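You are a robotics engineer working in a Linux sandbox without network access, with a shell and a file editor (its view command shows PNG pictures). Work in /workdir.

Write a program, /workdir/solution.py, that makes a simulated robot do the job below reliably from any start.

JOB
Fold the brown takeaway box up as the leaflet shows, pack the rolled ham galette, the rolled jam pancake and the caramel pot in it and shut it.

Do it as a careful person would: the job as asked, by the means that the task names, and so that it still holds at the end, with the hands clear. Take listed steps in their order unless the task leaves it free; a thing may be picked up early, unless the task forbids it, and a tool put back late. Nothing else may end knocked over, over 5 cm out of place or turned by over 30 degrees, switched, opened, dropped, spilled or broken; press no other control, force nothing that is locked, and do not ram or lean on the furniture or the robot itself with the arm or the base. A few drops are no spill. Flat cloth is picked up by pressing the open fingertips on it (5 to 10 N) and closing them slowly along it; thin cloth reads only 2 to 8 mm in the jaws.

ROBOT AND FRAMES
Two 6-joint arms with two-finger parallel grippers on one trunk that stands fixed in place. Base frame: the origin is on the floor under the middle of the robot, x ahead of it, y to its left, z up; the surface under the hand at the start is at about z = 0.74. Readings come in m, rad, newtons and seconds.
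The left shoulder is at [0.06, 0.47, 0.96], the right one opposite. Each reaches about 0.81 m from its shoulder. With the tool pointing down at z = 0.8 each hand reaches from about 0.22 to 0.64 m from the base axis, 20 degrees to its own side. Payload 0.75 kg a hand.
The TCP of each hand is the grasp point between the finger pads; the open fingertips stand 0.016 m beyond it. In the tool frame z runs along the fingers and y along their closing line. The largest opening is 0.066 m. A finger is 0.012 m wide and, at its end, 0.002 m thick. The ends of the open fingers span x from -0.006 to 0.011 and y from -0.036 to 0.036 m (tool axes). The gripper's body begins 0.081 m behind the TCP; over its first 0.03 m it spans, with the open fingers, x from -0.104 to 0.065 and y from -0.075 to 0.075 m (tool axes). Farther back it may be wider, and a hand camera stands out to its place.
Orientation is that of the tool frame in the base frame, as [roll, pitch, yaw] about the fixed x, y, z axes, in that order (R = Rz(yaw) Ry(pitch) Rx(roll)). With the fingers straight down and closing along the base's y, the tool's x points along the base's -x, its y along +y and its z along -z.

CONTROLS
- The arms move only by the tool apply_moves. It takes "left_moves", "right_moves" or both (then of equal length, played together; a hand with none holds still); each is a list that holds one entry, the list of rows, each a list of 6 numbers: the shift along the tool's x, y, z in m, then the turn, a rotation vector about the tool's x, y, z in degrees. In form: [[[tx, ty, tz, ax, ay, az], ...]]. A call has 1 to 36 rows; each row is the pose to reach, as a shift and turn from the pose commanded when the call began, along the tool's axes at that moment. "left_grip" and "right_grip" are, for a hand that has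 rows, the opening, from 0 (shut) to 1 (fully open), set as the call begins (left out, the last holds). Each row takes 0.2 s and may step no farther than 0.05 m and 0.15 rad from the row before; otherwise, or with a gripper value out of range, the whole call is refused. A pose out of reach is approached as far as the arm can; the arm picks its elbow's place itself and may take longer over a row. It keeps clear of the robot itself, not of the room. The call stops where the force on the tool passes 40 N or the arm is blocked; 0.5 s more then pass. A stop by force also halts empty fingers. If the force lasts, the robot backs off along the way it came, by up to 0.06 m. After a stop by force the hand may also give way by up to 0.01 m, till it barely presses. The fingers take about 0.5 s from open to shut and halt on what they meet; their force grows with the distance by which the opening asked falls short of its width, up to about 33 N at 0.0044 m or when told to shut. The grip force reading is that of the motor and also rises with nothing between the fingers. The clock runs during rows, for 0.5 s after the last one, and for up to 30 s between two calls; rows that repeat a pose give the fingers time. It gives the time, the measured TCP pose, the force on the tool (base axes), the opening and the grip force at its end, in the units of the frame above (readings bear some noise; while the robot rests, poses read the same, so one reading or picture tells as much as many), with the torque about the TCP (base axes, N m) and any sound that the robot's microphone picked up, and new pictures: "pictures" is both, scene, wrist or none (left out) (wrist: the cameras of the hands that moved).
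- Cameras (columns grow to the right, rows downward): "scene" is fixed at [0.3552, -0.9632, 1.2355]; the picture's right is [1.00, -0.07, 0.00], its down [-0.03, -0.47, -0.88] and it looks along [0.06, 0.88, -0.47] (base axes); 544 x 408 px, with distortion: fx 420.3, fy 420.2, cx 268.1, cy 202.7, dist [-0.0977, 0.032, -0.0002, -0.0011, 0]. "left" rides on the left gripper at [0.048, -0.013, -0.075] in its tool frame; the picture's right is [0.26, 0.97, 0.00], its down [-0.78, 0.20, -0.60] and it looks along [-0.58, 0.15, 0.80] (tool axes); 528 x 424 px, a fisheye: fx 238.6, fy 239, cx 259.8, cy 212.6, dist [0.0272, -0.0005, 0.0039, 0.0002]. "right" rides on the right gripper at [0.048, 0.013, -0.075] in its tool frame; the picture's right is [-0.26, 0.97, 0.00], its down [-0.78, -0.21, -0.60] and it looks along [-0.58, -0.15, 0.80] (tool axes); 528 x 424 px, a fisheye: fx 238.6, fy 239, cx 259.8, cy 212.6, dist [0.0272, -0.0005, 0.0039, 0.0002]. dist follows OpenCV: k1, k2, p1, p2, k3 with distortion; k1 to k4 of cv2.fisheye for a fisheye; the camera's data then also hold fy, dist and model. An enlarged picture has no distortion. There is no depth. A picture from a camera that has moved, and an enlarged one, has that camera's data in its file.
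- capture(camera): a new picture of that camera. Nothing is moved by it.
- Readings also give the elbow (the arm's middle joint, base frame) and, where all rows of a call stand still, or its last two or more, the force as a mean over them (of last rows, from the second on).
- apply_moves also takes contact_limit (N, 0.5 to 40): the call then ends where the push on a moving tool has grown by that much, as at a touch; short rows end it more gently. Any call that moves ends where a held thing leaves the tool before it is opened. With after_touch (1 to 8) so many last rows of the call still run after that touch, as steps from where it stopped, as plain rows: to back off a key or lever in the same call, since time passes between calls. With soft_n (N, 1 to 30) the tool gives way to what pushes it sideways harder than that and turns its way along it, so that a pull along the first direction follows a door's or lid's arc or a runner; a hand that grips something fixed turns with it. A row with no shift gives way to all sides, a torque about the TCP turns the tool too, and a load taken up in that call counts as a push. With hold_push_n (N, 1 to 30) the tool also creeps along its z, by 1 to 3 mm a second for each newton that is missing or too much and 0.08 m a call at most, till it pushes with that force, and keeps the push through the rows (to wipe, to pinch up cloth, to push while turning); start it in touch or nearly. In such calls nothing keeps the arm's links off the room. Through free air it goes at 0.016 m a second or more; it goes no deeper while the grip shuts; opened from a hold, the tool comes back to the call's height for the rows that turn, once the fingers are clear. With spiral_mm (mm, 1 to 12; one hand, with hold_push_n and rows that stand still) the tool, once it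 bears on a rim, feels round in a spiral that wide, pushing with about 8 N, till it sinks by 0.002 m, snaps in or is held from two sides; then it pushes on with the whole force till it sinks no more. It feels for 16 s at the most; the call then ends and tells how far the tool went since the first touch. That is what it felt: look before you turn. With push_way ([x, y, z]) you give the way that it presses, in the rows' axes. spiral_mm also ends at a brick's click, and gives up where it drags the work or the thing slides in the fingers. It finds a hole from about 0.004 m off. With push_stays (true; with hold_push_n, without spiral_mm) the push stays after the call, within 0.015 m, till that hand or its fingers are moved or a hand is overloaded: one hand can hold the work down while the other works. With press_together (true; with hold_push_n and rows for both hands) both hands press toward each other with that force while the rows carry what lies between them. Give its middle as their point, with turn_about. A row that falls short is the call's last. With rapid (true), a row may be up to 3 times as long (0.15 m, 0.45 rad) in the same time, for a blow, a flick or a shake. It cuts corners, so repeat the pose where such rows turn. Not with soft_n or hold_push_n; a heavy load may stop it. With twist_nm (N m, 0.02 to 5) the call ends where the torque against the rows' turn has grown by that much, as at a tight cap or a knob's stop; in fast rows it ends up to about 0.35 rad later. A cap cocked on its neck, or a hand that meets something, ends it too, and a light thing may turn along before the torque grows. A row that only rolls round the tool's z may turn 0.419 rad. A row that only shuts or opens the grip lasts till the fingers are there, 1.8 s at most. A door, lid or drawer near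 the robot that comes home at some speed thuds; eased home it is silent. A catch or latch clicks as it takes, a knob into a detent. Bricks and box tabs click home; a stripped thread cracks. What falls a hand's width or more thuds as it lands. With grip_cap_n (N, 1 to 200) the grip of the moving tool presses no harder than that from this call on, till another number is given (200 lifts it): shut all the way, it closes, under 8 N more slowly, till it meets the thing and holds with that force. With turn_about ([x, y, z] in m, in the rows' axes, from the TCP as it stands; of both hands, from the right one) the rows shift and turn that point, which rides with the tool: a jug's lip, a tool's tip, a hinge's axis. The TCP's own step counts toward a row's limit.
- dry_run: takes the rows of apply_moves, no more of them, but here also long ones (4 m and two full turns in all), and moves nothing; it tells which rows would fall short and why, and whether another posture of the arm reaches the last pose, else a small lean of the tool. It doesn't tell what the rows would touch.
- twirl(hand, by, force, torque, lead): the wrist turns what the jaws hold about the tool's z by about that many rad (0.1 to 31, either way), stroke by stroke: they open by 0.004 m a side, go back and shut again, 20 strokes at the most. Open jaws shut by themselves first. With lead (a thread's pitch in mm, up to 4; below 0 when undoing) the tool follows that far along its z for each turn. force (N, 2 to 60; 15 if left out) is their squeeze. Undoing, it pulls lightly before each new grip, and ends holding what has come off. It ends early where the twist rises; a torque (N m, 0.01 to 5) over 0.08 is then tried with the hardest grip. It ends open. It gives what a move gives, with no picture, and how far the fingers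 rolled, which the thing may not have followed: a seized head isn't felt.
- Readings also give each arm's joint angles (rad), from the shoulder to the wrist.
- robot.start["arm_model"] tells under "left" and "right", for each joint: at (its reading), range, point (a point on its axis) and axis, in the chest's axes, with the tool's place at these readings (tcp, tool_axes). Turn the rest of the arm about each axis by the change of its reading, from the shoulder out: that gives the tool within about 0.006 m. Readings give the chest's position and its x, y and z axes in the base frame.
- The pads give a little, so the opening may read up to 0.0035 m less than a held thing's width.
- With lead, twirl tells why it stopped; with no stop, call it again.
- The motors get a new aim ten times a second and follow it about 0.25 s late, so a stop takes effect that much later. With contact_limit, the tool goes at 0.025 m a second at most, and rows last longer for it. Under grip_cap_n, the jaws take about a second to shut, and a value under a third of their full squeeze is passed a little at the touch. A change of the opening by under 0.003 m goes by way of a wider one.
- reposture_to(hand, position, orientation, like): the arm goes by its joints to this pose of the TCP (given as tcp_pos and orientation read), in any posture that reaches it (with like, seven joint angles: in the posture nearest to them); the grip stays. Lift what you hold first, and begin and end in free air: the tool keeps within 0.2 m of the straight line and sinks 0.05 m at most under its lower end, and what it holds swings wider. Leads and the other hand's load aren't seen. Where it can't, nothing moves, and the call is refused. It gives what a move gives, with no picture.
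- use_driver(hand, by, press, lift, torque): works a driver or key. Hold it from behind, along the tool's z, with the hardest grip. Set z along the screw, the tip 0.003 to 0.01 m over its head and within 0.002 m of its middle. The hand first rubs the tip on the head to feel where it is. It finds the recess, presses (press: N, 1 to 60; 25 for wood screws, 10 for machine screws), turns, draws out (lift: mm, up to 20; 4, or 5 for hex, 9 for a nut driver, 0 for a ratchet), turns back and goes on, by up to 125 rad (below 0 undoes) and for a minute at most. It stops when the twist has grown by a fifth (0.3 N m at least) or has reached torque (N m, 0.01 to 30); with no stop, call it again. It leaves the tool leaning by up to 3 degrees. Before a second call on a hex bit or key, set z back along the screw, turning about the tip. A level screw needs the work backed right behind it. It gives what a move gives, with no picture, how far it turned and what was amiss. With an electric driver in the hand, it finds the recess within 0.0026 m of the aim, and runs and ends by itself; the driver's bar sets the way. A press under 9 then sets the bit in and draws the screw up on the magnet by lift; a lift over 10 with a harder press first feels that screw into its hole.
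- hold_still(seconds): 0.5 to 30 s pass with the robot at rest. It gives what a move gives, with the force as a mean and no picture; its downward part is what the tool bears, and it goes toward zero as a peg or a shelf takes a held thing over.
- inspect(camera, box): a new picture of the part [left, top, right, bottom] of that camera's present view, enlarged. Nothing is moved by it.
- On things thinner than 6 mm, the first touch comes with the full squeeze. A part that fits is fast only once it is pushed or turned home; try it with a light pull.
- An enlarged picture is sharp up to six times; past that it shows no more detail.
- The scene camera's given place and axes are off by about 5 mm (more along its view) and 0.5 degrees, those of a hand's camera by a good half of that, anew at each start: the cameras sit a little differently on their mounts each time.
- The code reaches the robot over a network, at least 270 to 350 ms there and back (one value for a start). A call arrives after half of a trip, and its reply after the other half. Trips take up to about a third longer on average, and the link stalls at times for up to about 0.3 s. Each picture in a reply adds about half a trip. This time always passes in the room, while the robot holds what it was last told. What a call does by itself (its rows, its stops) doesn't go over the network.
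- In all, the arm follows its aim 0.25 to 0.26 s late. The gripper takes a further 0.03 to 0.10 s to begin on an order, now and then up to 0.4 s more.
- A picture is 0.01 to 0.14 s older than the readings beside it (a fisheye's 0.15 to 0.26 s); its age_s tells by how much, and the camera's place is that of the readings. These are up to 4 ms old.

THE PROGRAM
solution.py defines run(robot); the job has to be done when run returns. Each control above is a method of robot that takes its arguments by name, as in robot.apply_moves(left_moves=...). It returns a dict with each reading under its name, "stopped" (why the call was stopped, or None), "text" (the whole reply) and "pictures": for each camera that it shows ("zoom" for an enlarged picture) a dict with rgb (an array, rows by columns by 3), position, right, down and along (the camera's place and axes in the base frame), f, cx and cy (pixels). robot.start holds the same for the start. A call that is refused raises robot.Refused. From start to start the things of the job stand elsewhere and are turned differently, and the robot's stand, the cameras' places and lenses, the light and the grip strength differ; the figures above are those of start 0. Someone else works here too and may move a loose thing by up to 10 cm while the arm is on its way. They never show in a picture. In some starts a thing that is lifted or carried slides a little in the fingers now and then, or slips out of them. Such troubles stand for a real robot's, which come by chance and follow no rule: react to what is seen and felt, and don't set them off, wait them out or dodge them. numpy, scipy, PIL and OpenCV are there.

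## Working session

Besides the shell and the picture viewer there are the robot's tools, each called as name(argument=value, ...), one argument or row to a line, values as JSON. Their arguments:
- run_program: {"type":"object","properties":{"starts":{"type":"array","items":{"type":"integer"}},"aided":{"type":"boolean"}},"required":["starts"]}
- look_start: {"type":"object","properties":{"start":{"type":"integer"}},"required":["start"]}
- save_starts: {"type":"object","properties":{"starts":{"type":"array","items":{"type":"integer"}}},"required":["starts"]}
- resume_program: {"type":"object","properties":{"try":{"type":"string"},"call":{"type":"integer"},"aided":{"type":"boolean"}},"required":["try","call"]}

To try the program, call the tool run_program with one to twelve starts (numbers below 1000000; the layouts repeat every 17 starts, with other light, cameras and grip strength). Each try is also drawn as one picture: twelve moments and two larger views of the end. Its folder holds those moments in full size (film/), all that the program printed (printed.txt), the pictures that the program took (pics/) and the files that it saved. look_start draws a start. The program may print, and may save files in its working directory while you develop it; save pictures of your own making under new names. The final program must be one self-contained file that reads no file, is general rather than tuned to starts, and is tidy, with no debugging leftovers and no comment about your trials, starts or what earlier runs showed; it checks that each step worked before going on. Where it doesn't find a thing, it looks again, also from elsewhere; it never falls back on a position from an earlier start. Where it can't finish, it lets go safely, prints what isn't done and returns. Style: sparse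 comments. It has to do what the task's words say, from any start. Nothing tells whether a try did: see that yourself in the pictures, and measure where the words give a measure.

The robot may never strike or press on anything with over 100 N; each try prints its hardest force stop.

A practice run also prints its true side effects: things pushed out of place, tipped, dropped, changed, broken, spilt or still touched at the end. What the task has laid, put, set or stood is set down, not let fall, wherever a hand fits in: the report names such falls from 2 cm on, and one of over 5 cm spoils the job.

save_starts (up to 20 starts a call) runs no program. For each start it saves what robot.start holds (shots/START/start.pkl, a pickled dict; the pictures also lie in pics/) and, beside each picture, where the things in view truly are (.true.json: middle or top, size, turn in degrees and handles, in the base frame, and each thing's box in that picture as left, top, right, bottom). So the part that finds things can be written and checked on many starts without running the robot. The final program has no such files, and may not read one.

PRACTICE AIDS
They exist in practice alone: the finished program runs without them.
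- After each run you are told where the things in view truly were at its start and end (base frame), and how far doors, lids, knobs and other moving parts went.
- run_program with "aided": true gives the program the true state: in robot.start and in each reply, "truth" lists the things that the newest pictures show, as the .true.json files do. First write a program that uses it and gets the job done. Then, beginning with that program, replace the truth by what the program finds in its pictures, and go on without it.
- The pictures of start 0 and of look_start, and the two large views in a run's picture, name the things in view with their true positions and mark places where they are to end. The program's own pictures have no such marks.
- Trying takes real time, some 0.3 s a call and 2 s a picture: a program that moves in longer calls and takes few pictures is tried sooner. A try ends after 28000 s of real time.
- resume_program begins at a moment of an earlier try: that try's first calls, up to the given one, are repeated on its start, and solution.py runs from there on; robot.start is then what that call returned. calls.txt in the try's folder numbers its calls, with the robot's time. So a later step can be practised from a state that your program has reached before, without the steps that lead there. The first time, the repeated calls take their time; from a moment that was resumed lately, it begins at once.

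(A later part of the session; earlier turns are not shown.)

```bash
cd /workdir; cat watch.py job.py
```

```text
def tool(jaws, lean_u=0.0, lean_v=0.0):
    """Fingers down and closing along the bearing `jaws`; the wrist leans toward +u and +v (degrees)."""
    upright = frame(-UP, rz(rad(jaws))[:, 0])
    a, b = ry(rad(lean_u)), rx(-rad(lean_v))
    return (a @ b if abs(upright[0, 1]) > 0.7 else b @ a) @ upright


def finger(R, toward, width=OPENING):
    """The fingertip that lies on the given side, in the tool frame."""
    return TIP + [0, np.sign(R[:, 1] @ toward) * width / 2, 0]


def along_chain(start, way, lengths, angles):
    """End point and outward normal of panels that hinge one on the other."""
    p, total = np.array(start, float), 0.0
    for length, angle in zip(lengths, angles):
        total += rad(angle)
        p = p + length * (way * np.cos(total) + UP * np.sin(total))
    return p, way * np.sin(total) - UP * np.cos(total)


# Jaw bearing, leans (degrees), shift and height (mm) of the left and the right hand for each calibration picture.
POSTURES = [
    ((90, 10, 0, -30, 0, 210), (90, 10, 0, -30, 0, 210)),
    ((150, 0, 0, -10, 20, 190), (90, 0, 35, -50, -80, 110)),
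    ((110, -15, 30, -50, -20, 110), (60, -15, 0, -40, -30, 130)),
    ((90, 10, 62, -50, -30, 120), (90, 10, -55, -50, 20, 120)),
    ((45, 15, 20, -30, 0, 140), (135, -15, -20, -30, 0, 140)),
    ((0, 0, 38, 20, -40, 90), (180, 0, -28, 0, 20, 90)),
    ((0, -25, 5, 20, 20, 130), (180, 30, 0, -40, -20, 100)),
    ((0, 10, -15, -30, 110, 170), (180, -30, 0, 30, -20, 100)),
    ((-50, 0, 10, 0, 40, 150), (225, 0, -10, 10, -20, 140)),
    ((-90, -20, 20, 50, 20, 160), (270, 0, -45, 30, 0, 110)),
]


class Watcher(Hands):
    """Keeps track of the box."""

    def __init__(self, robot):
        super().__init__(robot)
        self.shape = np.zeros(5 + len(PANELS))
        self.locked = []

    @property
    def box(self):
        return self.shape[FLAT]

    @box.setter
    def box(self, place):
        self.shape[FLAT] = place

    def at(self, uvz, R, point=TIP, push=(0, 0, 0)):
        """The tool pose that puts a point of the tool at a place of the box frame (mm)."""
        B = rz(self.box[2])
        return np.array([*self.box[:2], TABLE]) + B @ uvz / 1000 - B @ R @ point, B @ R, B @ np.array(push, float)

    def local(self, points):
        return 1000 * (points - self.shape[:3]) @ rz(self.box[2])

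    def near(self, place, tolerance):
        return np.linalg.norm((self.box - place) * [1, 1, 0.15]) < tolerance

    def rise(self, hand, height, **args):
        arm = self.arms[hand]
        p, R = arm.pose(arm.aim)
        self.move({hand: (p + UP * max(TABLE + height / 1000 - arm.tip(arm.aim)[2], 0), R)}, **args)

    def look(self, hand):
        picture = self.call("capture", camera=hand)["pictures"]
        return View(dict(self.reply, pictures=picture), hand, self.arms)

    def calibration_views(self):
        views, places = [], {"left": (0.36, 0.12), "right": (0.36, -0.22)}
        for postures in POSTURES:
            goals = {}
            for h, posture in zip(HANDS, postures):
                R = tool(*posture[:3])
                goals[h] = np.add([*places[h], TABLE], np.divide(posture[3:], 1000)) - R @ TIP, R
            reply = self.swing(goals, grip=dict.fromkeys(HANDS, OPENING), wait=1, pictures="wrist")
            views += [View(reply, h, self.arms) for h in HANDS]
            if len(views) == 2:
                self.shape[:6] = 0.39, -0.15, TABLE, 0, 0, 0
                self.shape = search(views, self.shape, 0.18, 0.21, 72)
                x, y = np.clip(self.box[:2], [0.34, -0.13], [0.39, -0.05])
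                places = {"left": (x, y + 0.17), "right": (x, y - 0.16)}
        return views

    def survey(self):
        """Finds the flat blank and calibrates both arms on it."""
        sigma = np.append(np.repeat([0.03, 0.1], 3), np.zeros(len(PANELS) - 1))
        for _ in range(3):
            views = self.calibration_views()
            for again in (False, True):
                guesses = [self.shape if again else search([view], self.shape, 0.06, 0.06, 12) for view in views]
                pairs = [(view, Fit([view], guess, sigma)) for view, guess in zip(views, guesses)]
                pairs = [(view, fit) for view, fit in pairs if fit.share > 0.75 and fit.hit.sum() > 45]
                if len(pairs) < 8:
                    break
                self.shape, misfit = calibrate(self.arms, *zip(*pairs))
                print("D", self.box, misfit.round(1), [f.hit.sum() for _, f in pairs])
                for view in views:
                    view.p, view.R = view.place()
                agree = [view.arm.hand for (view, _), m in zip(pairs, misfit) if m < 4]
                if again and min(map(agree.count, HANDS)) >= 6:
                    return views
        raise Failed("the flat box was not found")

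    def rough_fit(self, views, guess, unsure, loose):
        """Slides and bends the shape, one number at a time, to where it covers most card."""
        def score(s):
            return coverage(views, s) - 6 * np.abs(s - guess)[6:].sum()

        bends = [(SLOT[name], np.arange(0, 121, 8) - guess[SLOT[name]]) for name in unsure]
        slides = [(0, np.arange(-3, 4) * 0.005), (1, np.arange(-3, 4) * 0.005), (5, np.arange(-3, 4) * 0.035)]
        sways = [(6 + i, np.arange(-3, 4) * 4) for i in np.flatnonzero(loose)]
        shape = guess
        for i, steps in bends + slides + sways + slides:
            shape = max((shape + step * np.eye(len(shape))[i] for step in [0, *steps]), key=score)
        return shape

    def locate(self, *outcomes):
        """Measures the box anew; each outcome gives likely angles of the panels that were just worked on."""
        views, fits = [self.look(h) for h in HANDS], []
        u, _, z = self.local(self.arms["right"].tip())
        square = self.locked + [("side", np.sign(u))] * bool(self.holds("right") and z < 30)
        options = [(bent, ()) for bent in outcomes or [{}]] + [(bent, bent) for bent in outcomes if len(outcomes) == 1]
        for reach in (0, 0.12):
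            for bent, unsure in options:
                guess, known = self.shape.copy(), {**bent, **dict.fromkeys(square, 90)}
                guess[[SLOT[name] for name in known]] = list(known.values())
                loose = [guess[SLOT["back" if name == "lid" else name]] > 5 and name not in square for name in list(PANELS)[1:]]
                sigma = np.append([0.01, 0.01, 0.0007, 0.003, 0.003, 0.05], np.where(loose, 8, 0.7))
                if reach:
                    guess = search(views, guess, reach, reach, 30)
                fits.append(Fit(views, self.rough_fit(views, guess, unsure, loose), sigma))
            fit = max(fits, key=lambda fit: fit.merit)
            if fit.share > 0.75:
                break
        if fit.share < 0.5:
            raise Stopped("the box is not seen")
        self.shape = fit.shape
        self.shape[2:5] = TABLE, 0, 0
        return fit

    def angle(self, *name):
        return self.shape[SLOT[name if len(name) > 1 else name[0]]]

    def lid_angle(self):
        return self.angle("back") + 0.72 * self.angle("lid")

    def hover(self, hand, pose, width):
        """Goes to a pose above the box, and follows the box if it was moved meanwhile."""
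        for _ in range(3):
            before = self.box
            self.swing({hand: pose()}, grip={hand: width}, grip_cap_n=200, wait=1)
            self.locate()
            if self.near(before, 0.006):
                return

    def holds(self, hand):
        return self.arms[hand].width == 0 and self.width(hand) > 0.0008

    def stand_by(self, *hands, height=0):
        """Takes the hands up and back to where their cameras overlook the box."""
        x, y = np.clip(self.box[:2], [0.33, -0.16], [0.42, 0])
        raised = np.interp(self.lid_angle(), [5, 10, 40, 80], [0, 100, 100, 170])
        places = {"left": ((0, 170, 130 + height), tool(0, 0, 12)),
                  "right": ((0, -170 - 0.3 * raised, 130 + max(raised, height)), tool(180, 0, -10))}
        for h in hands:
            self.rise(h, 75)
        goals = {h: (np.divide(p, 1000) + [x, y, TABLE] - R @ TIP, R) for h, (p, R) in places.items() if h in hands}
        self.swing(goals, grip=dict.fromkeys(hands, OPENING), grip_cap_n=200, wait=1)

    def review(self, *outcomes):
        for height in (0, 90, 40):
            try:
                self.stand_by(*(h for h in HANDS if not self.holds(h)), height=height)
                return self.locate(*outcomes)
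            except Stopped:
                self.withdraw()
        raise Failed("the box is not seen")

    def let_go(self, hand, width):
        self.move({hand: self.arms[hand].pose()})
        self.move({hand: self.arms[hand].pose()}, grip={hand: width}, grip_cap_n=200, wait=2)
        self.rise(hand, 75)

    def withdraw(self):
        """Frees both hands, the upper one first, wherever they were stopped."""
        for h, arm in sorted(self.arms.items(), key=lambda item: -item[1].tip()[2]):
            p, R = arm.pose()
            for back in (0, 0.04, 0.09):
                with suppress(Stopped):
                    self.move({h: (p - back * R[:, 2], R)}, grip={h: min(self.width(h) + 0.01, OPENING)}, grip_cap_n=200, wait=1)


class Job(Packer):
    def set_up(self):
        self.anchor()
        mosaic = self.find_food(self.survey())
        borne = np.vstack([food_points(*item) for item in self.food.items()])[:, :2]
        # The floor looks like the table top, so the table is trusted only as near to the robot as things lie on it.
        edge = min(borne[:, 0].min(), self.box[0] - 0.115)
        self.table = KDTree(mosaic.xy[mosaic.bare(borne) & (mosaic.xy[..., 0] > edge)])
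        room = box_points(self.shape)[..., 0].max()
        self.stations = {1: [0.355, -0.125, 0], -1: [np.clip(room - 0.112, 0.41, 0.425), -0.125, rad(-7)]}

    def make_room(self):
        self.swing({"right": (np.array([0.33, -0.33, TABLE + 0.17]), tool(180, 0, -10))})
        stops = [self.box, self.stations[1], self.stations[-1]]
        card = card_points(0 * self.shape)
        swept = [card @ rz(p[2]).T + p for a, b in zip(stops, stops[1:]) for p in np.linspace(a, b, 8)]
        lane = np.mgrid[0.268:0.32:0.01, 0:0.21:0.01, 0:1].reshape(3, -1).T
        self.clear_table(KDTree(np.vstack([*swept, lane])[:, :2]))
        self.rise("left", 130)
        self.swing({"left": (np.array([0.36, 0.07, TABLE + 0.16]), tool(0, 0, 12))})

    def repeat(self, action, done, *outcomes, tries=4):
        """Does the action and looks at the box, till it is seen to have worked."""
        for _ in range(tries):
            try:
                action()
            except Stopped as why:
                print("D stop", why)
                self.withdraw()
            self.review(*outcomes)
            if done():
                return
        raise Failed("the card does not stay as folded")

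    def hold(self, hand, take, place):
        """Brings the box to a place by one of its walls and presses it down there."""
        if not self.holds(hand):
            take()
        for tolerance in (0.004, 0.015, 0.015):
            if not self.near(place, tolerance):
                self.drag(hand, place)
            self.move({hand: (*self.arms[hand].pose(), -13 * UP)}, wait=1)
            self.locate()
            if self.holds(hand) and self.near(place, 0.015):
                return
        raise Stopped("the box does not follow the hand")

    def hold_side(self, s, *place):
        self.hold("right", lambda: self.take_side(s), place)

    def hold_front(self, *place):
        self.hold("left", self.take_front, place)

    def fetch_blank(self):
        """Ends with the far back ear pinched and the blank at its station."""
        arm = self.arms["right"]
        for _ in range(4):
            self.make_room()
            p, R, _ = self.at((126, -104, 0), tool(180, 5))
            if p[0] > 0.29 and arm.room(arm.solve(p, R)) > 0.1:
                break
            self.sweep_blank(np.append([0.49, -0.2] - p[:2], 0))
            self.review()
        self.pinch_far_ear()
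        self.drag("right", self.stations[1])
        self.locate()
        if not self.near(self.stations[1], 0.03):
            raise Stopped("the blank does not follow the hand")

    def side(self, s):
        station = self.stations[s]

        def start():
            if s > 0:
                self.fetch_blank()
            else:
                if self.box[0] < station[0] - 0.004 or not self.near(station, 0.025):
                    self.hold_side(1, *station)
                # The hand works close to the robot's body here, so a further attempt is made farther out.
                station[0] += 0.005
                self.press_floor()
                self.let_go("right", 0.04)
                self.pinch_near_ear()
                self.stand_by("left")
            self.start_side(s)

        def fold():
            self.press_floor()
            self.fold_side(s)

        self.repeat(start, lambda: self.angle("side", s) > 15, {("side", s): 25}, tries=6)
        self.repeat(fold, lambda: self.angle("side", s) > 55, {("side", s): 70})

    def front_ear(self, s):
        def fold():
            self.hold_side(-1, 0.365, -0.125, 0)
            self.fold_ear("left", s, 1, tool(0, 0, 38), 151 - 13 * s)

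        self.repeat(fold, lambda: self.angle("ear", s, 1) > 50, {("ear", s, 1): 75 - 9 * s})

    def front_wall(self):
        def fold():
            self.hold_side(-1, 0.365, -0.125, 0)
            self.raise_front()

        self.repeat(fold, lambda: self.angle("front") > 28, {"front": 40})

    def inner_wall(self):
        def fold():
            self.hold_side(-1, 0.365, -0.07, 0)
            self.lean_side(-1, 94)
            self.roll_front()
            self.seat_front()

        def seat():
            self.take_front(14)
            self.seat_front()

        sprung = dict(zip(TRAY, (50, 48, 48, 73, 73, 76, 78)))
        self.repeat(fold, lambda: self.angle("front") > 78, dict.fromkeys(TRAY, 90), sprung)
        self.locked = TRAY
        if self.clicks < 2:
            with suppress(Failed):
                self.repeat(seat, lambda: self.clicks >= 2, tries=2)

    def back_ear(self, s):
        def fold():
            self.hold_front(0.365, -0.03, 0)
            self.fold_ear("right", s, -1, tool(180, 0, -25), 172)

        self.repeat(fold, lambda: self.angle("ear", s, -1) > 60, {("ear", s, -1): 90})

    def back_wall(self):
        def fold():
            self.hold_front(0.365, -0.03, 0)
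            self.shape[SLOT["back"]] = 32
            self.raise_back()

        self.repeat(fold, lambda: self.lid_angle() > 22, {"back": 32})

    def wing(self, s):
        def fold():
            self.hold_front(*((0.365, -0.03, 0) if s > 0 else (0.387, -0.03, 0.1)))
            self.fold_wing(s)

        self.repeat(fold, lambda: self.angle("wing", s) > 87, {"back": 38, ("wing", s): 98})

    def tuck(self):
        def fold():
            self.hold_front(0.365, -0.03, 0)
            self.fold_tuck()

        self.repeat(fold, lambda: self.angle("tuck") > 35, {"back": 26, "lid": 8, "tuck": 53})

    def fill(self):
        if self.holds("left"):
            self.let_go("left", 0.03)
        self.review()
        for _ in range(4):
            for name in FOODS:
                self.pack(name)
            self.follow_box()
            for name in FOODS:
                self.look_again(name)
            if all(map(self.packed, FOODS)):
                return
        raise Failed("the food does not stay in the box")

    def close(self):
        def fold():
            self.hold_front(0.365, -0.03, 0)
            self.shut()

        shut, sprung = ({"back": a, "lid": b, "tuck": c} for a, b, c in ((90, 90, 90), (48, 44, 55)))
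        self.repeat(fold, lambda: self.angle("back") + self.angle("lid") > 160, shut, sprung)
        for _ in range(3):
            if self.lid_gap() < 4:
                return
            self.press_lid()
        raise Failed("the lid stays ajar")

    def attempt(self, stage):
        for _ in range(3):
            try:
                return stage()
            except Stopped as why:
                print("D stage stop", why)
                self.withdraw()
        stage()

    def stages(self):
        both = lambda what, step: [(what, lambda s=s: step(s)) for s in (1, -1)]
        return [("finding the box and the food", self.set_up), *both("sides", self.side), *both("front ears", self.front_ear),
                ("front wall", self.front_wall), ("inner wall", self.inner_wall), *both("back ears", self.back_ear),
                ("back wall", self.back_wall), *both("lid wings", self.wing), ("lid flap", self.tuck),
                ("packing the food", self.fill), ("shutting the lid", self.close)]


def run(robot):
    job = Job(robot)
    stages = job.stages()
    try:
        while stages:
            job.attempt(stages[0][1])
            stages.pop(0)
        if job.clicks < 2:
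            print("The inner wall's tabs were not heard to click home.")
    except (Failed, robot.Refused) as why:
        print(f"Gave up: {why}. Not done: {', '.join(dict(stages))}.")
        with suppress(robot.Refused):
            job.withdraw()
```

```bash
cd /workdir; cat steps.py
```

```text
TRAY = ["front", "rim", "inner", ("side", 1), ("side", -1), ("ear", 1, 1), ("ear", -1, 1)]


class Folder(Watcher):
    def press_floor(self):
        pose = lambda z, force=0: self.at((0, 40, z), tool(20, -15, 40), push=-force * UP)
        self.hover("left", lambda: pose(75), 0)
        self.move({"left": [pose(20), pose(10), pose(5), pose(3, 12)]})

    def sweep_blank(self, way):
        """Wipes the blank along with the fingertips; it follows them only part of the way."""
        pose = lambda z, force=0: self.at((-40, -110, z), tool(180), push=-force * UP)
        self.hover("right", lambda: pose(70), OPENING)
        p, R, push = pose(3, 7)
        self.move({"right": [pose(20), pose(8), (p, R, push), (p + way, R, push)]}, step=0.005)

    def close_on_ear(self, s, pose):
        for _ in range(3):
            with suppress(Stopped):
                self.move({"right": pose}, grip={"right": 0.042}, wait=2)
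                break
        self.box += rz(self.box[2]) @ U * (self.local(self.arms["right"].tip())[0] - s * 121.5) / 1000
        self.mark("pinch", "right")
        if self.width("right") < 0.0438:
            raise Stopped("the ear was missed")

    def pinch_far_ear(self):
        """The outer finger shoves the back ear's edge, which puts the inner one over the slit beside the ear."""
        h, width = "right", 0.0482
        outer = finger(tool(180), U, width)
        pose = lambda u, z, lean, force=0: self.at((144.5 + u, -104, z), tool(180, lean), outer, -force * UP)
        self.hover(h, lambda: pose(0, 70, 2), width)
        self.move({h: [pose(5, z, 5) for z in (25, 15, 10, 7)]}, free=True)
        path = [pose(5, 0.5, 5, 1), pose(-6, 0.5, 6.5, 1), pose(-7, -0.5, 1, 3), pose(-7, -1.5, 0, 4)]
        self.move({h: path}, step=0.002, turn=0.02)
        self.close_on_ear(1, path[-1])

    def pinch_near_ear(self):
        """The inner finger slides over the blank, which the left hand holds, till it drops into the slit."""
        h, width = "right", 0.056
        inner = finger(tool(180), U, width)
        pose = lambda u, z, lean, force=0: self.at((-u, -104, z), tool(180, lean), inner, -force * UP)
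        self.hover(h, lambda: pose(91, 70, 0), width)
        self.move({h: [pose(91, z, 2) for z in (25, 15, 10, 7)]}, free=True)
        self.move({h: [pose(90, 5, 2), pose(90, 2.5, 2, 5)]}, step=0.002)
        for aim in (102, 105, 108, 111):
            self.move({h: pose(aim, 1.5, 2, 5)}, step=0.001)
            reached = -self.local(self.arms[h].tip())[0] - 500 * self.width(h)
            if reached > 97:
                break
        self.move({h: pose(reached + 1, -0.5, 0, 4)}, step=0.002, turn=0.02)
        self.close_on_ear(-1, pose(reached - 4, -1, 0, 4))

    def drag(self, hand, goal, lift=0.004):
        p, R = self.arms[hand].pose()
        here = np.array([*self.box[:2], 0])
        path = []
        for t in np.linspace(0, 1, 6):
            x, y, turn = (np.array(goal) - self.box) * t
            path.append((here + [x, y, lift] + rz(turn) @ (p - here), rz(turn) @ R))
        try:
            self.move({hand: path + [(path[-1][0] - lift * UP, path[-1][1])]}, step=0.012, turn=0.06, carrying=True)
        finally:
            end, Q = self.arms[hand].pose()
            turn = log(Q @ R.T)[2]
            self.box = *(end + rz(turn) @ (here - p))[:2], self.box[2] + turn

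    def start_side(self, s):
        """Turns the pinched ear about its inner edge, in strokes, which leaves the side wall off the table."""
        h = "right"

        def pose(a, width=0.047, force=4):
            inner = finger(tool(180), -s * U, width)
            return self.at((s * 97.2, -104, -1 + 3 * np.sin(rad(a))), tool(180, -s * a), inner, -force * UP)

        for top in (30, 42):
            if top > 30:
                self.move({h: pose(0, 0.052)}, grip={h: 0.052}, turn=0.14, wait=1)
                self.move({h: pose(0)}, grip={h: 0.041}, wait=1)
            try:
                self.move({h: [pose(a) for a in np.arange(6, top + 1, 6)]}, turn=0.11)
            except Stopped:
                pass
            self.mark("top", h)
        self.move({h: pose(25, 0.058, 0)}, grip={h: 0.058}, turn=0.14)
        self.rise(h, 70)

    def fold_side(self, s):
        h, v = "right", -30

        def pose(a, force=1.0):
            R = tool(180, -s * np.interp(a, [20, 60, 140], [3, 8, 0]), -25)
            edge, _ = along_chain((s * 94, v, 1.5), s * U, [53], [a])
            face, out = along_chain((s * 94, v, 1.5), s * U, [44], [a])
            p = edge - 9 * UP if a < 90 else face
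            return self.at(p + 1.5 * out, R, finger(R, s * U), -out * force * (1 + a / 30))

        p, R, _ = pose(20)
        aside = p + rz(self.box[2]) @ U * s * 0.01
        self.swing({h: (aside + 0.05 * UP, R)}, grip={h: OPENING})
        self.move({h: [(aside, R)] + [pose(a) for a in np.linspace(20, 136, 13)]}, step=0.01, wait=1)
        self.mark("over", h, finger(tool(180), s * U))
        self.move({h: [pose(a, 0) for a in np.linspace(125, 60, 6)]})
        self.rise(h, 75)

    def take_side(self, s, v=0, look=True):
        h = "right"
        pose = lambda u, z, force=0: self.at((s * u, v, z), tool(180, 0, -28), push=-force * UP)
        if look:
            self.hover(h, lambda: pose(104, 75), 0.05)
        else:
            self.swing({h: pose(104, 75)}, grip={h: 0.05})
        self.move({h: pose(94, 12)}, step=0.012, free=True)
        self.move({h: pose(94, 11)}, grip={h: 0}, wait=4)
        if not self.holds(h):
            raise Stopped("the side wall was missed")

    def lean_side(self, s, angle):
        """Sets the held side wall at this angle and presses the box down by it."""
        _, v, z = self.local(self.arms["right"].tip())
        self.move({"right": self.at((s * 94, v, z - 4.5), tool(180, s * (90 - angle), -28), push=-10 * UP)}, wait=2)

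    def fold_ear(self, hand, s, e, R, end):
        peg = finger(R, s * U)
        hinge = np.array([s * 94, e * 80.7, 40])

        def place(a, r=42):
            way = e * V * np.cos(rad(a)) - s * U * np.sin(rad(a))
            out = s * U * np.cos(rad(a)) + e * V * np.sin(rad(a))
            return hinge + r * way + out * np.interp(a, [-15, 0, 60, 120, 180], [20, 12, 9, 5, 1.5])

        self.swing({hand: self.at(place(-15) + 35 * UP, R, peg)}, grip={hand: OPENING})
        self.move({hand: [self.at(place(a), R, peg) for a in np.linspace(-15, end, 12)]}, step=0.01)
        self.mark("round", hand, peg)
        self.move({hand: [self.at(place(a), R, peg) for a in np.linspace(end - 15, 60, 5)]})
        self.rise(hand, 75)

    def raise_front(self):
        """The right hand lifts the box, the left one's lower finger gets under the front wall and stands it up."""
        h, u = "left", -72
        holder = self.arms["right"]
        p, Q = holder.pose(holder.aim)

        def pose(v, z, lean, push=(0, 0, 0)):
            R = tool(90, 0, lean)
            return self.at((u, v, z), R, finger(R, V), push)

        def arc(a):
            point, out = along_chain((u, 84, 1.5), V, [45], [a])
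            return pose(*(point + 1.5 * out)[1:], np.interp(a, [25, 70], [63, 45]), -4 * out)

        self.swing({h: pose(212, 70, 63)}, grip={h: OPENING})
        self.move({h: pose(212, 14, 63), "right": (p + 0.05 * UP, Q)}, carrying=True)
        self.move({h: pose(132, 6, 63)}, step=0.012)
        self.mark("in", h, finger(tool(90), V))
        self.move({"right": [(p + 0.003 * UP, Q), (p, Q, -12 * UP)]}, step=0.01)
        self.mark("under", h, finger(tool(90), V))
        self.move({h: [arc(a) for a in np.linspace(12, 30, 4)]}, step=0.01)
        self.mark("30", h, finger(tool(90), V))
        self.move({h: [arc(a) for a in np.linspace(40, 90, 6)]}, step=0.01)
        self.mark("up", h, finger(tool(90), V))
        self.move({h: [pose(105, 42, 45), pose(125, 30, 45), pose(180, 80, 45), pose(215, 80, 45)]})

    def roll_front(self):
        """Rolls the inner wall over the ears; an ear stays under it only while the right hand holds its side upright."""
        h = "left"

        def pose(v, z, lean, width, push=(0, 0, 0)):
            R = tool(90, 0, lean)
            return self.at((14, v, z), R, finger(R, -V, width), push)

        def over(a, lean, width):
            point, out = along_chain((0, 84, 54.8), V, [45], [a])
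            return pose(*(point + 1.5 * out)[1:], lean, width, -5 * out)

        if self.angle("rim") + self.angle("inner") < 60:
            self.swing({h: pose(205, 75, 46, 0)}, grip={h: 0})
            self.move({h: [pose(v, z, 46, 0) for v, z in ((198, 36), (165, 42), (140, 58))]}, step=0.012)
            curl = [over(a, 46, 0.058) for a in range(65, 141, 15)]
            self.move({h: [pose(118, 79, 46, 0.058), *curl, over(160, 34, 0.058)]}, grip={h: 0.058}, step=0.008)
        else:
            self.swing({h: pose(160, 100, 46, OPENING)}, grip={h: OPENING})
            self.move({h: [pose(*p, OPENING) for p in ((120, 72, 46), (70, 80, 46), (46, 78, 38))]}, step=0.008)
        self.move({h: pose(36, 59, 23, 0.054, (0, -1, -6))}, grip={h: 0.054}, step=0.004)
        self.mark("curl", h, finger(tool(90), -V, 0.054))
        self.let_go("right", 0.04)
        self.mark("alone", h, finger(tool(90), -V, 0.054))
        self.take_side(1, -20, look=False)
        self.lean_side(1, 94)
        self.mark("changed", h, finger(tool(90), -V, 0.054))
        self.lean_side(1, 88)
        for z, lean, width, down in ((41, 10, 47, 6), (28, 3, 39, 5), (20, 0, 31, 4), (14, -2, 22, 4)):
            goal = pose(85.5 - width * np.cos(rad(lean)), z, lean, width / 1000, (0, -1, -down))
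            self.move({h: goal}, grip={h: width / 1000}, step=0.005)
            self.mark("roll", h, finger(tool(90), -V, width / 1000))
        for _ in range(3):
            self.move({h: pose(75.5, 12, -2, 0.01, -4 * UP)}, grip={h: 0}, wait=3)
            self.mark("shut", h)
            if self.width(h) < 0.011:
                break
            width = self.width(h) + 0.004
            self.move({h: pose(87 - 1000 * width, 9, -2, width, (0, 3, -7))}, grip={h: width}, wait=1)
        if not 0.006 < self.width(h) < 0.011:
            raise Stopped("the inner wall does not lie against the front wall")

    def seat_front(self):
        """The right hand presses the tabs home, at first while the left one still holds the walls together."""
        h, R = "right", tool(180, -20, -10)
        pose = lambda v, z, force=0: self.at((-82, v, z), R, push=-force * UP)
        hold = (*self.arms["left"].pose(), -6 * UP)
        self.move({"left": hold}, grip_cap_n=10)
        self.let_go(h, 0.03)
        self.move({h: [self.at((60, -75, 80), tool(180, 0, -28)), pose(-70, 80), pose(30, 75)]}, grip={h: 0}, wait=1)
        for _ in range(3):
            self.locate(dict.fromkeys(TRAY, 90))
            self.move({h: pose(80, 68)}, step=0.008, free=True)
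            self.move({h: [pose(80, 62), pose(80, 57, 22)]}, step=0.004, wait=1)
            self.mark("seat", h)
            if self.arms[h].tip()[2] > TABLE + 0.051:
                break
            self.move({h: [pose(70, 68), pose(30, 75)]}, wait=1)
        self.move({"left": hold[:2]}, grip={"left": 0.03}, grip_cap_n=200, wait=2)
        self.mark("seated", h)
        top = lambda z, force=0: self.at((45, 78.5, z), tool(90), push=-force * UP)
        self.move({"left": [top(40), top(72)]})
        self.move({"left": top(68)}, grip={"left": 0}, free=True, wait=2)
        self.move({"left": [top(60), top(56, 14)]}, step=0.004, wait=1)
        self.mark("both", "left")
        self.move({h: [pose(80, 68), pose(-20, 80)], "left": top(68)})

    def take_front(self, u=0):
        h, R = "left", tool(90)
        self.hover(h, lambda: self.at((u, 80.7, 80), R), 0.03)
        self.move({h: self.at((u, 80.7, 14), R)}, step=0.012, free=True)
        self.move({h: self.at((u, 80.7, 13), R)}, grip={h: 0}, wait=4)
        if not 0.006 < self.width(h) < 0.012:
            raise Stopped("the front wall was missed")

    def raise_back(self):
        h, R = "right", tool(90, 0, -45)
        lower = finger(R, -V)
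        holder = self.arms["left"]
        p, Q = holder.pose(holder.aim)

        def pose(a):
            point, out = along_chain((0, -84, 1.5), -V, [np.interp(a, [10, 50], [232, 205])], [a])
            return self.at(point + 1.5 * out, R, lower, -out)

        self.swing({h: self.at((0, -360, 60), R, lower)}, grip={h: OPENING})
        self.move({h: self.at((0, -360, 18), R, lower), "left": (p + 0.075 * UP, Q)}, carrying=True)
        self.mark("lifted", h, lower)
        self.move({h: [self.at((0, -315, 18), R, lower), pose(20), pose(25)], "left": [(p + 0.075 * UP, Q), (p + 0.003 * UP, Q), (p, Q, -5 * UP)]}, step=0.012)
        self.mark("under", h, lower)
        self.move({h: [pose(a) for a in np.linspace(35, 98, 7)]})
        self.mark("up", h, lower)
        self.move({h: [pose(a) for a in np.linspace(85, 30, 6)]})
        self.mark("back", h, lower)
        self.move({h: (pose(30)[0] - 0.07 * pose(30)[1][:, 2], pose(30)[1])})
        self.rise(h, 200)

    def fold_wing(self, s):
        """The fingers twist the wing up like a fork; then the open jaws tip it over and squeeze it onto the lid."""
        h = "right"
        flat = tool(180 + 90 * s, 0, -45)
        d, n = unit(UP - V), unit(UP + V)
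        splay = rot(n * s * rad(14))
        sag = 0.5 * np.clip(self.angle("lid"), 0, 30)

        def lid(angle, x, y=0, far=0):
            point, out = along_chain((s * (89.4 + x), -84, 1.5), -V, [173 + far], [angle])
            return point - y * out

        def fork(a, angle=45, far=0, r=26):
            turn = rot(d * s * rad(a))
            return self.at(lid(angle, 0, 0, far) + turn @ (s * r * U), turn @ splay @ flat)

        def jaws(roll, width, angle, x, far=-4):
            pitch = max(angle - 45 - (76 - roll) / 4, 0)
            R = rx(-rad(pitch)) @ rot(n * s * rad(0.28 * roll - 11)) @ rot(d * s * rad(roll - 90)) @ tool(90, 0, -45)
            return self.at(lid(angle, x, -1.5 - 5 * np.cos(rad(roll)), far - sag), R, finger(R, -n, width))

        rest = self.lid_angle() + 2
        if self.angle("wing", s) < 35:
            self.swing({h: fork(0, rest + 2, 100, 35)}, grip={h: OPENING})
            self.move({h: fork(0, rest)}, free=True)
            self.move({h: fork(0, rest)}, grip={h: 0}, wait=4)
            self.mark("fork", h)
            self.move({h: fork(0)})
            self.move({h: [fork(a) for a in np.linspace(0, 120, 9)]}, grip={h: 0.0035}, turn=0.14)
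            self.mark("twisted", h)
            out = [fork(a) for a in (105, 90, 75)] + [fork(75, 42, 50, 45), fork(90, 42, 110, 45)]
            self.move({h: out}, grip={h: 0.012}, turn=0.14)
        else:
            self.swing({h: fork(90, 42, 110, 45)})
        path = [(30, -18, 120), (12, -18, 90), (15, -18, 50), (35, -18, 45), (62, -18, 20), (78, -18), (92, -18)]
        self.move({h: [jaws(26, OPENING, *place) for place in path]}, grip={h: OPENING})
        self.mark("under", h)
        self.move({h: [jaws(28, OPENING, 92, -35), jaws(36, OPENING, 92, -52)]}, step=0.008)
        self.mark("swept", h)
        roll = [jaws(a, width / 1000, 92, x) for a, width, x in ((40, 60, -50), (50, 52, -47), (70, 38, -44), (90, 18, -42))]
        self.move({h: roll}, grip={h: 0}, grip_cap_n=14, turn=0.05, wait=2)
        self.mark("squeezed", h)
        path = [(88, -30), (88, -30), (70, -10), (50, -10), (35, -10), (30, -10, 100)]
        self.move({h: [jaws(90, OPENING, *place) for place in path]}, grip={h: OPENING}, grip_cap_n=200)
        self.mark("done", h)
        self.rise(h, 200)

    def fold_tuck(self):
        h = "right"

        def pose(lid, a, r=16):
            return self.at(along_chain((0, -84, 1.5), -V, [210, r], [lid, a])[0], tool(90, 0, lid + a - 90))

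        rest = self.lid_angle() - 2
        self.swing({h: pose(rest, 0, 75)}, grip={h: OPENING})
        self.move({h: pose(rest, 0)}, free=True)
        self.move({h: pose(rest, 0)}, grip={h: 0}, wait=4)
        self.mark("fork", h)
        self.move({h: [pose(40 - a / 8, a) for a in np.linspace(0, 110, 8)]}, turn=0.14)
        self.mark("twisted", h)
        self.move({h: [pose(30, 90), pose(30, 65), pose(30, 65, 90)]}, grip={h: 0.03}, turn=0.14)
        self.mark("done", h)

    def shut(self):
        """The open right hand rolls the lid over; the left one stops the box from sliding, then tucks the flap in."""
        def corner(lean, v=-85.5, z=40):
            R = tool(90, 0, lean)
            return self.at((0, v, z), R, finger(R, -V), 4 * R[:, 2])

        def stop(v, z, lean, width, push=(0, 0, 0)):
            R = tool(90, 0, lean)
            return self.at((0, v, z), R, finger(R, V, width), push)

        def flap(v, z, force=0, width=0.035):
            R = tool(90, 0, 60)
            return self.at((0, v, z), R, finger(R, UP, width), -force * V)

        under = [(-300, 50), (-245, 68), (-195, 130), (-140, 130)]
        self.swing({"right": self.at((0, -330, 170), tool(90, 0, -55))}, grip={"right": 0})
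        self.move({"right": [self.at((0, v, z), tool(90, 0, -55)) for v, z in under]})
        self.mark("under", "right")
        self.move({"right": [corner(-60, -165, 85), corner(-66, -140, 28), corner(-66, -110, 30), corner(-66)]}, grip={"right": OPENING}, step=0.012)
        self.mark("corner", "right")
        self.move({"left": [stop(86, 14, 0, 0.02), stop(86, 43, 0, 0.02), stop(86, 43, 25, 0.02)]}, grip={"left": 0.02})
        self.move({"left": [stop(86, 43, 55, 0.02)]})
        self.mark("stop", "left")
        self.move({"right": [corner(lean) for lean in np.linspace(-60, -36, 5)]})
        self.mark("half", "right")
        self.move({"left": stop(125, 55, 60, 0.02)})
        self.move({"left": [flap(v, z, 0, OPENING) for v, z in ((125, 120), (125, 160), (87, 160), (87, 135))]}, grip={"left": OPENING})
        self.move({"left": flap(87, 108, 0, OPENING)}, step=0.006)
        self.mark("over", "left", finger(tool(90), -V))
        self.move({"left": [flap(84, 100, 2), flap(80, 95, 3), flap(76, 86, 5), flap(75, 78, 6)]}, grip={"left": 0.035})
        self.mark("folded", "left", finger(tool(90), -V, 0.035))
        self.move({"left": flap(56, 78, 8)}, step=0.005)
        self.mark("pushed", "left", finger(tool(90), -V, 0.035))
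        self.move({"left": flap(56, 61, 8), "right": corner(-25)}, step=0.005)
        self.mark("in", "left", finger(tool(90), -V, 0.035))
        self.move({"left": [flap(62, 62, 6), flap(100, 66)], "right": [corner(-21), corner(-16)]}, step=0.006)
        self.mark("down", "right")
        self.move({"left": [stop(90, 85, 45, 0), stop(60, 80, 40, 0), stop(60, 56, 40, 0, -8 * UP)]}, grip={"left": 0}, step=0.01, wait=1)
        self.mark("pressed", "left")
        self.rise("right", 110)
        self.mark("right off", "left")
        self.rise("left", 110)
        self.mark("shut", "left")

    def lid_gap(self):
        """By how many degrees the lid is ajar; only a view from the side shows that."""
        self.rise("left", 100)
        self.swing({"left": self.at((-65, 40, 100), tool(90))}, grip={"left": OPENING}, wait=1)
        self.locate()
        return 180 - self.angle("back") - self.angle("lid")

    def press_lid(self):
        pose = lambda z, force=0: self.at((0, 60, z), tool(90), push=-force * UP)
        self.swing({"left": pose(100)}, grip={"left": 0}, wait=2)
        self.move({"left": [pose(60), pose(54, 8)]}, step=0.01, wait=1)
        self.rise("left", 100)
```

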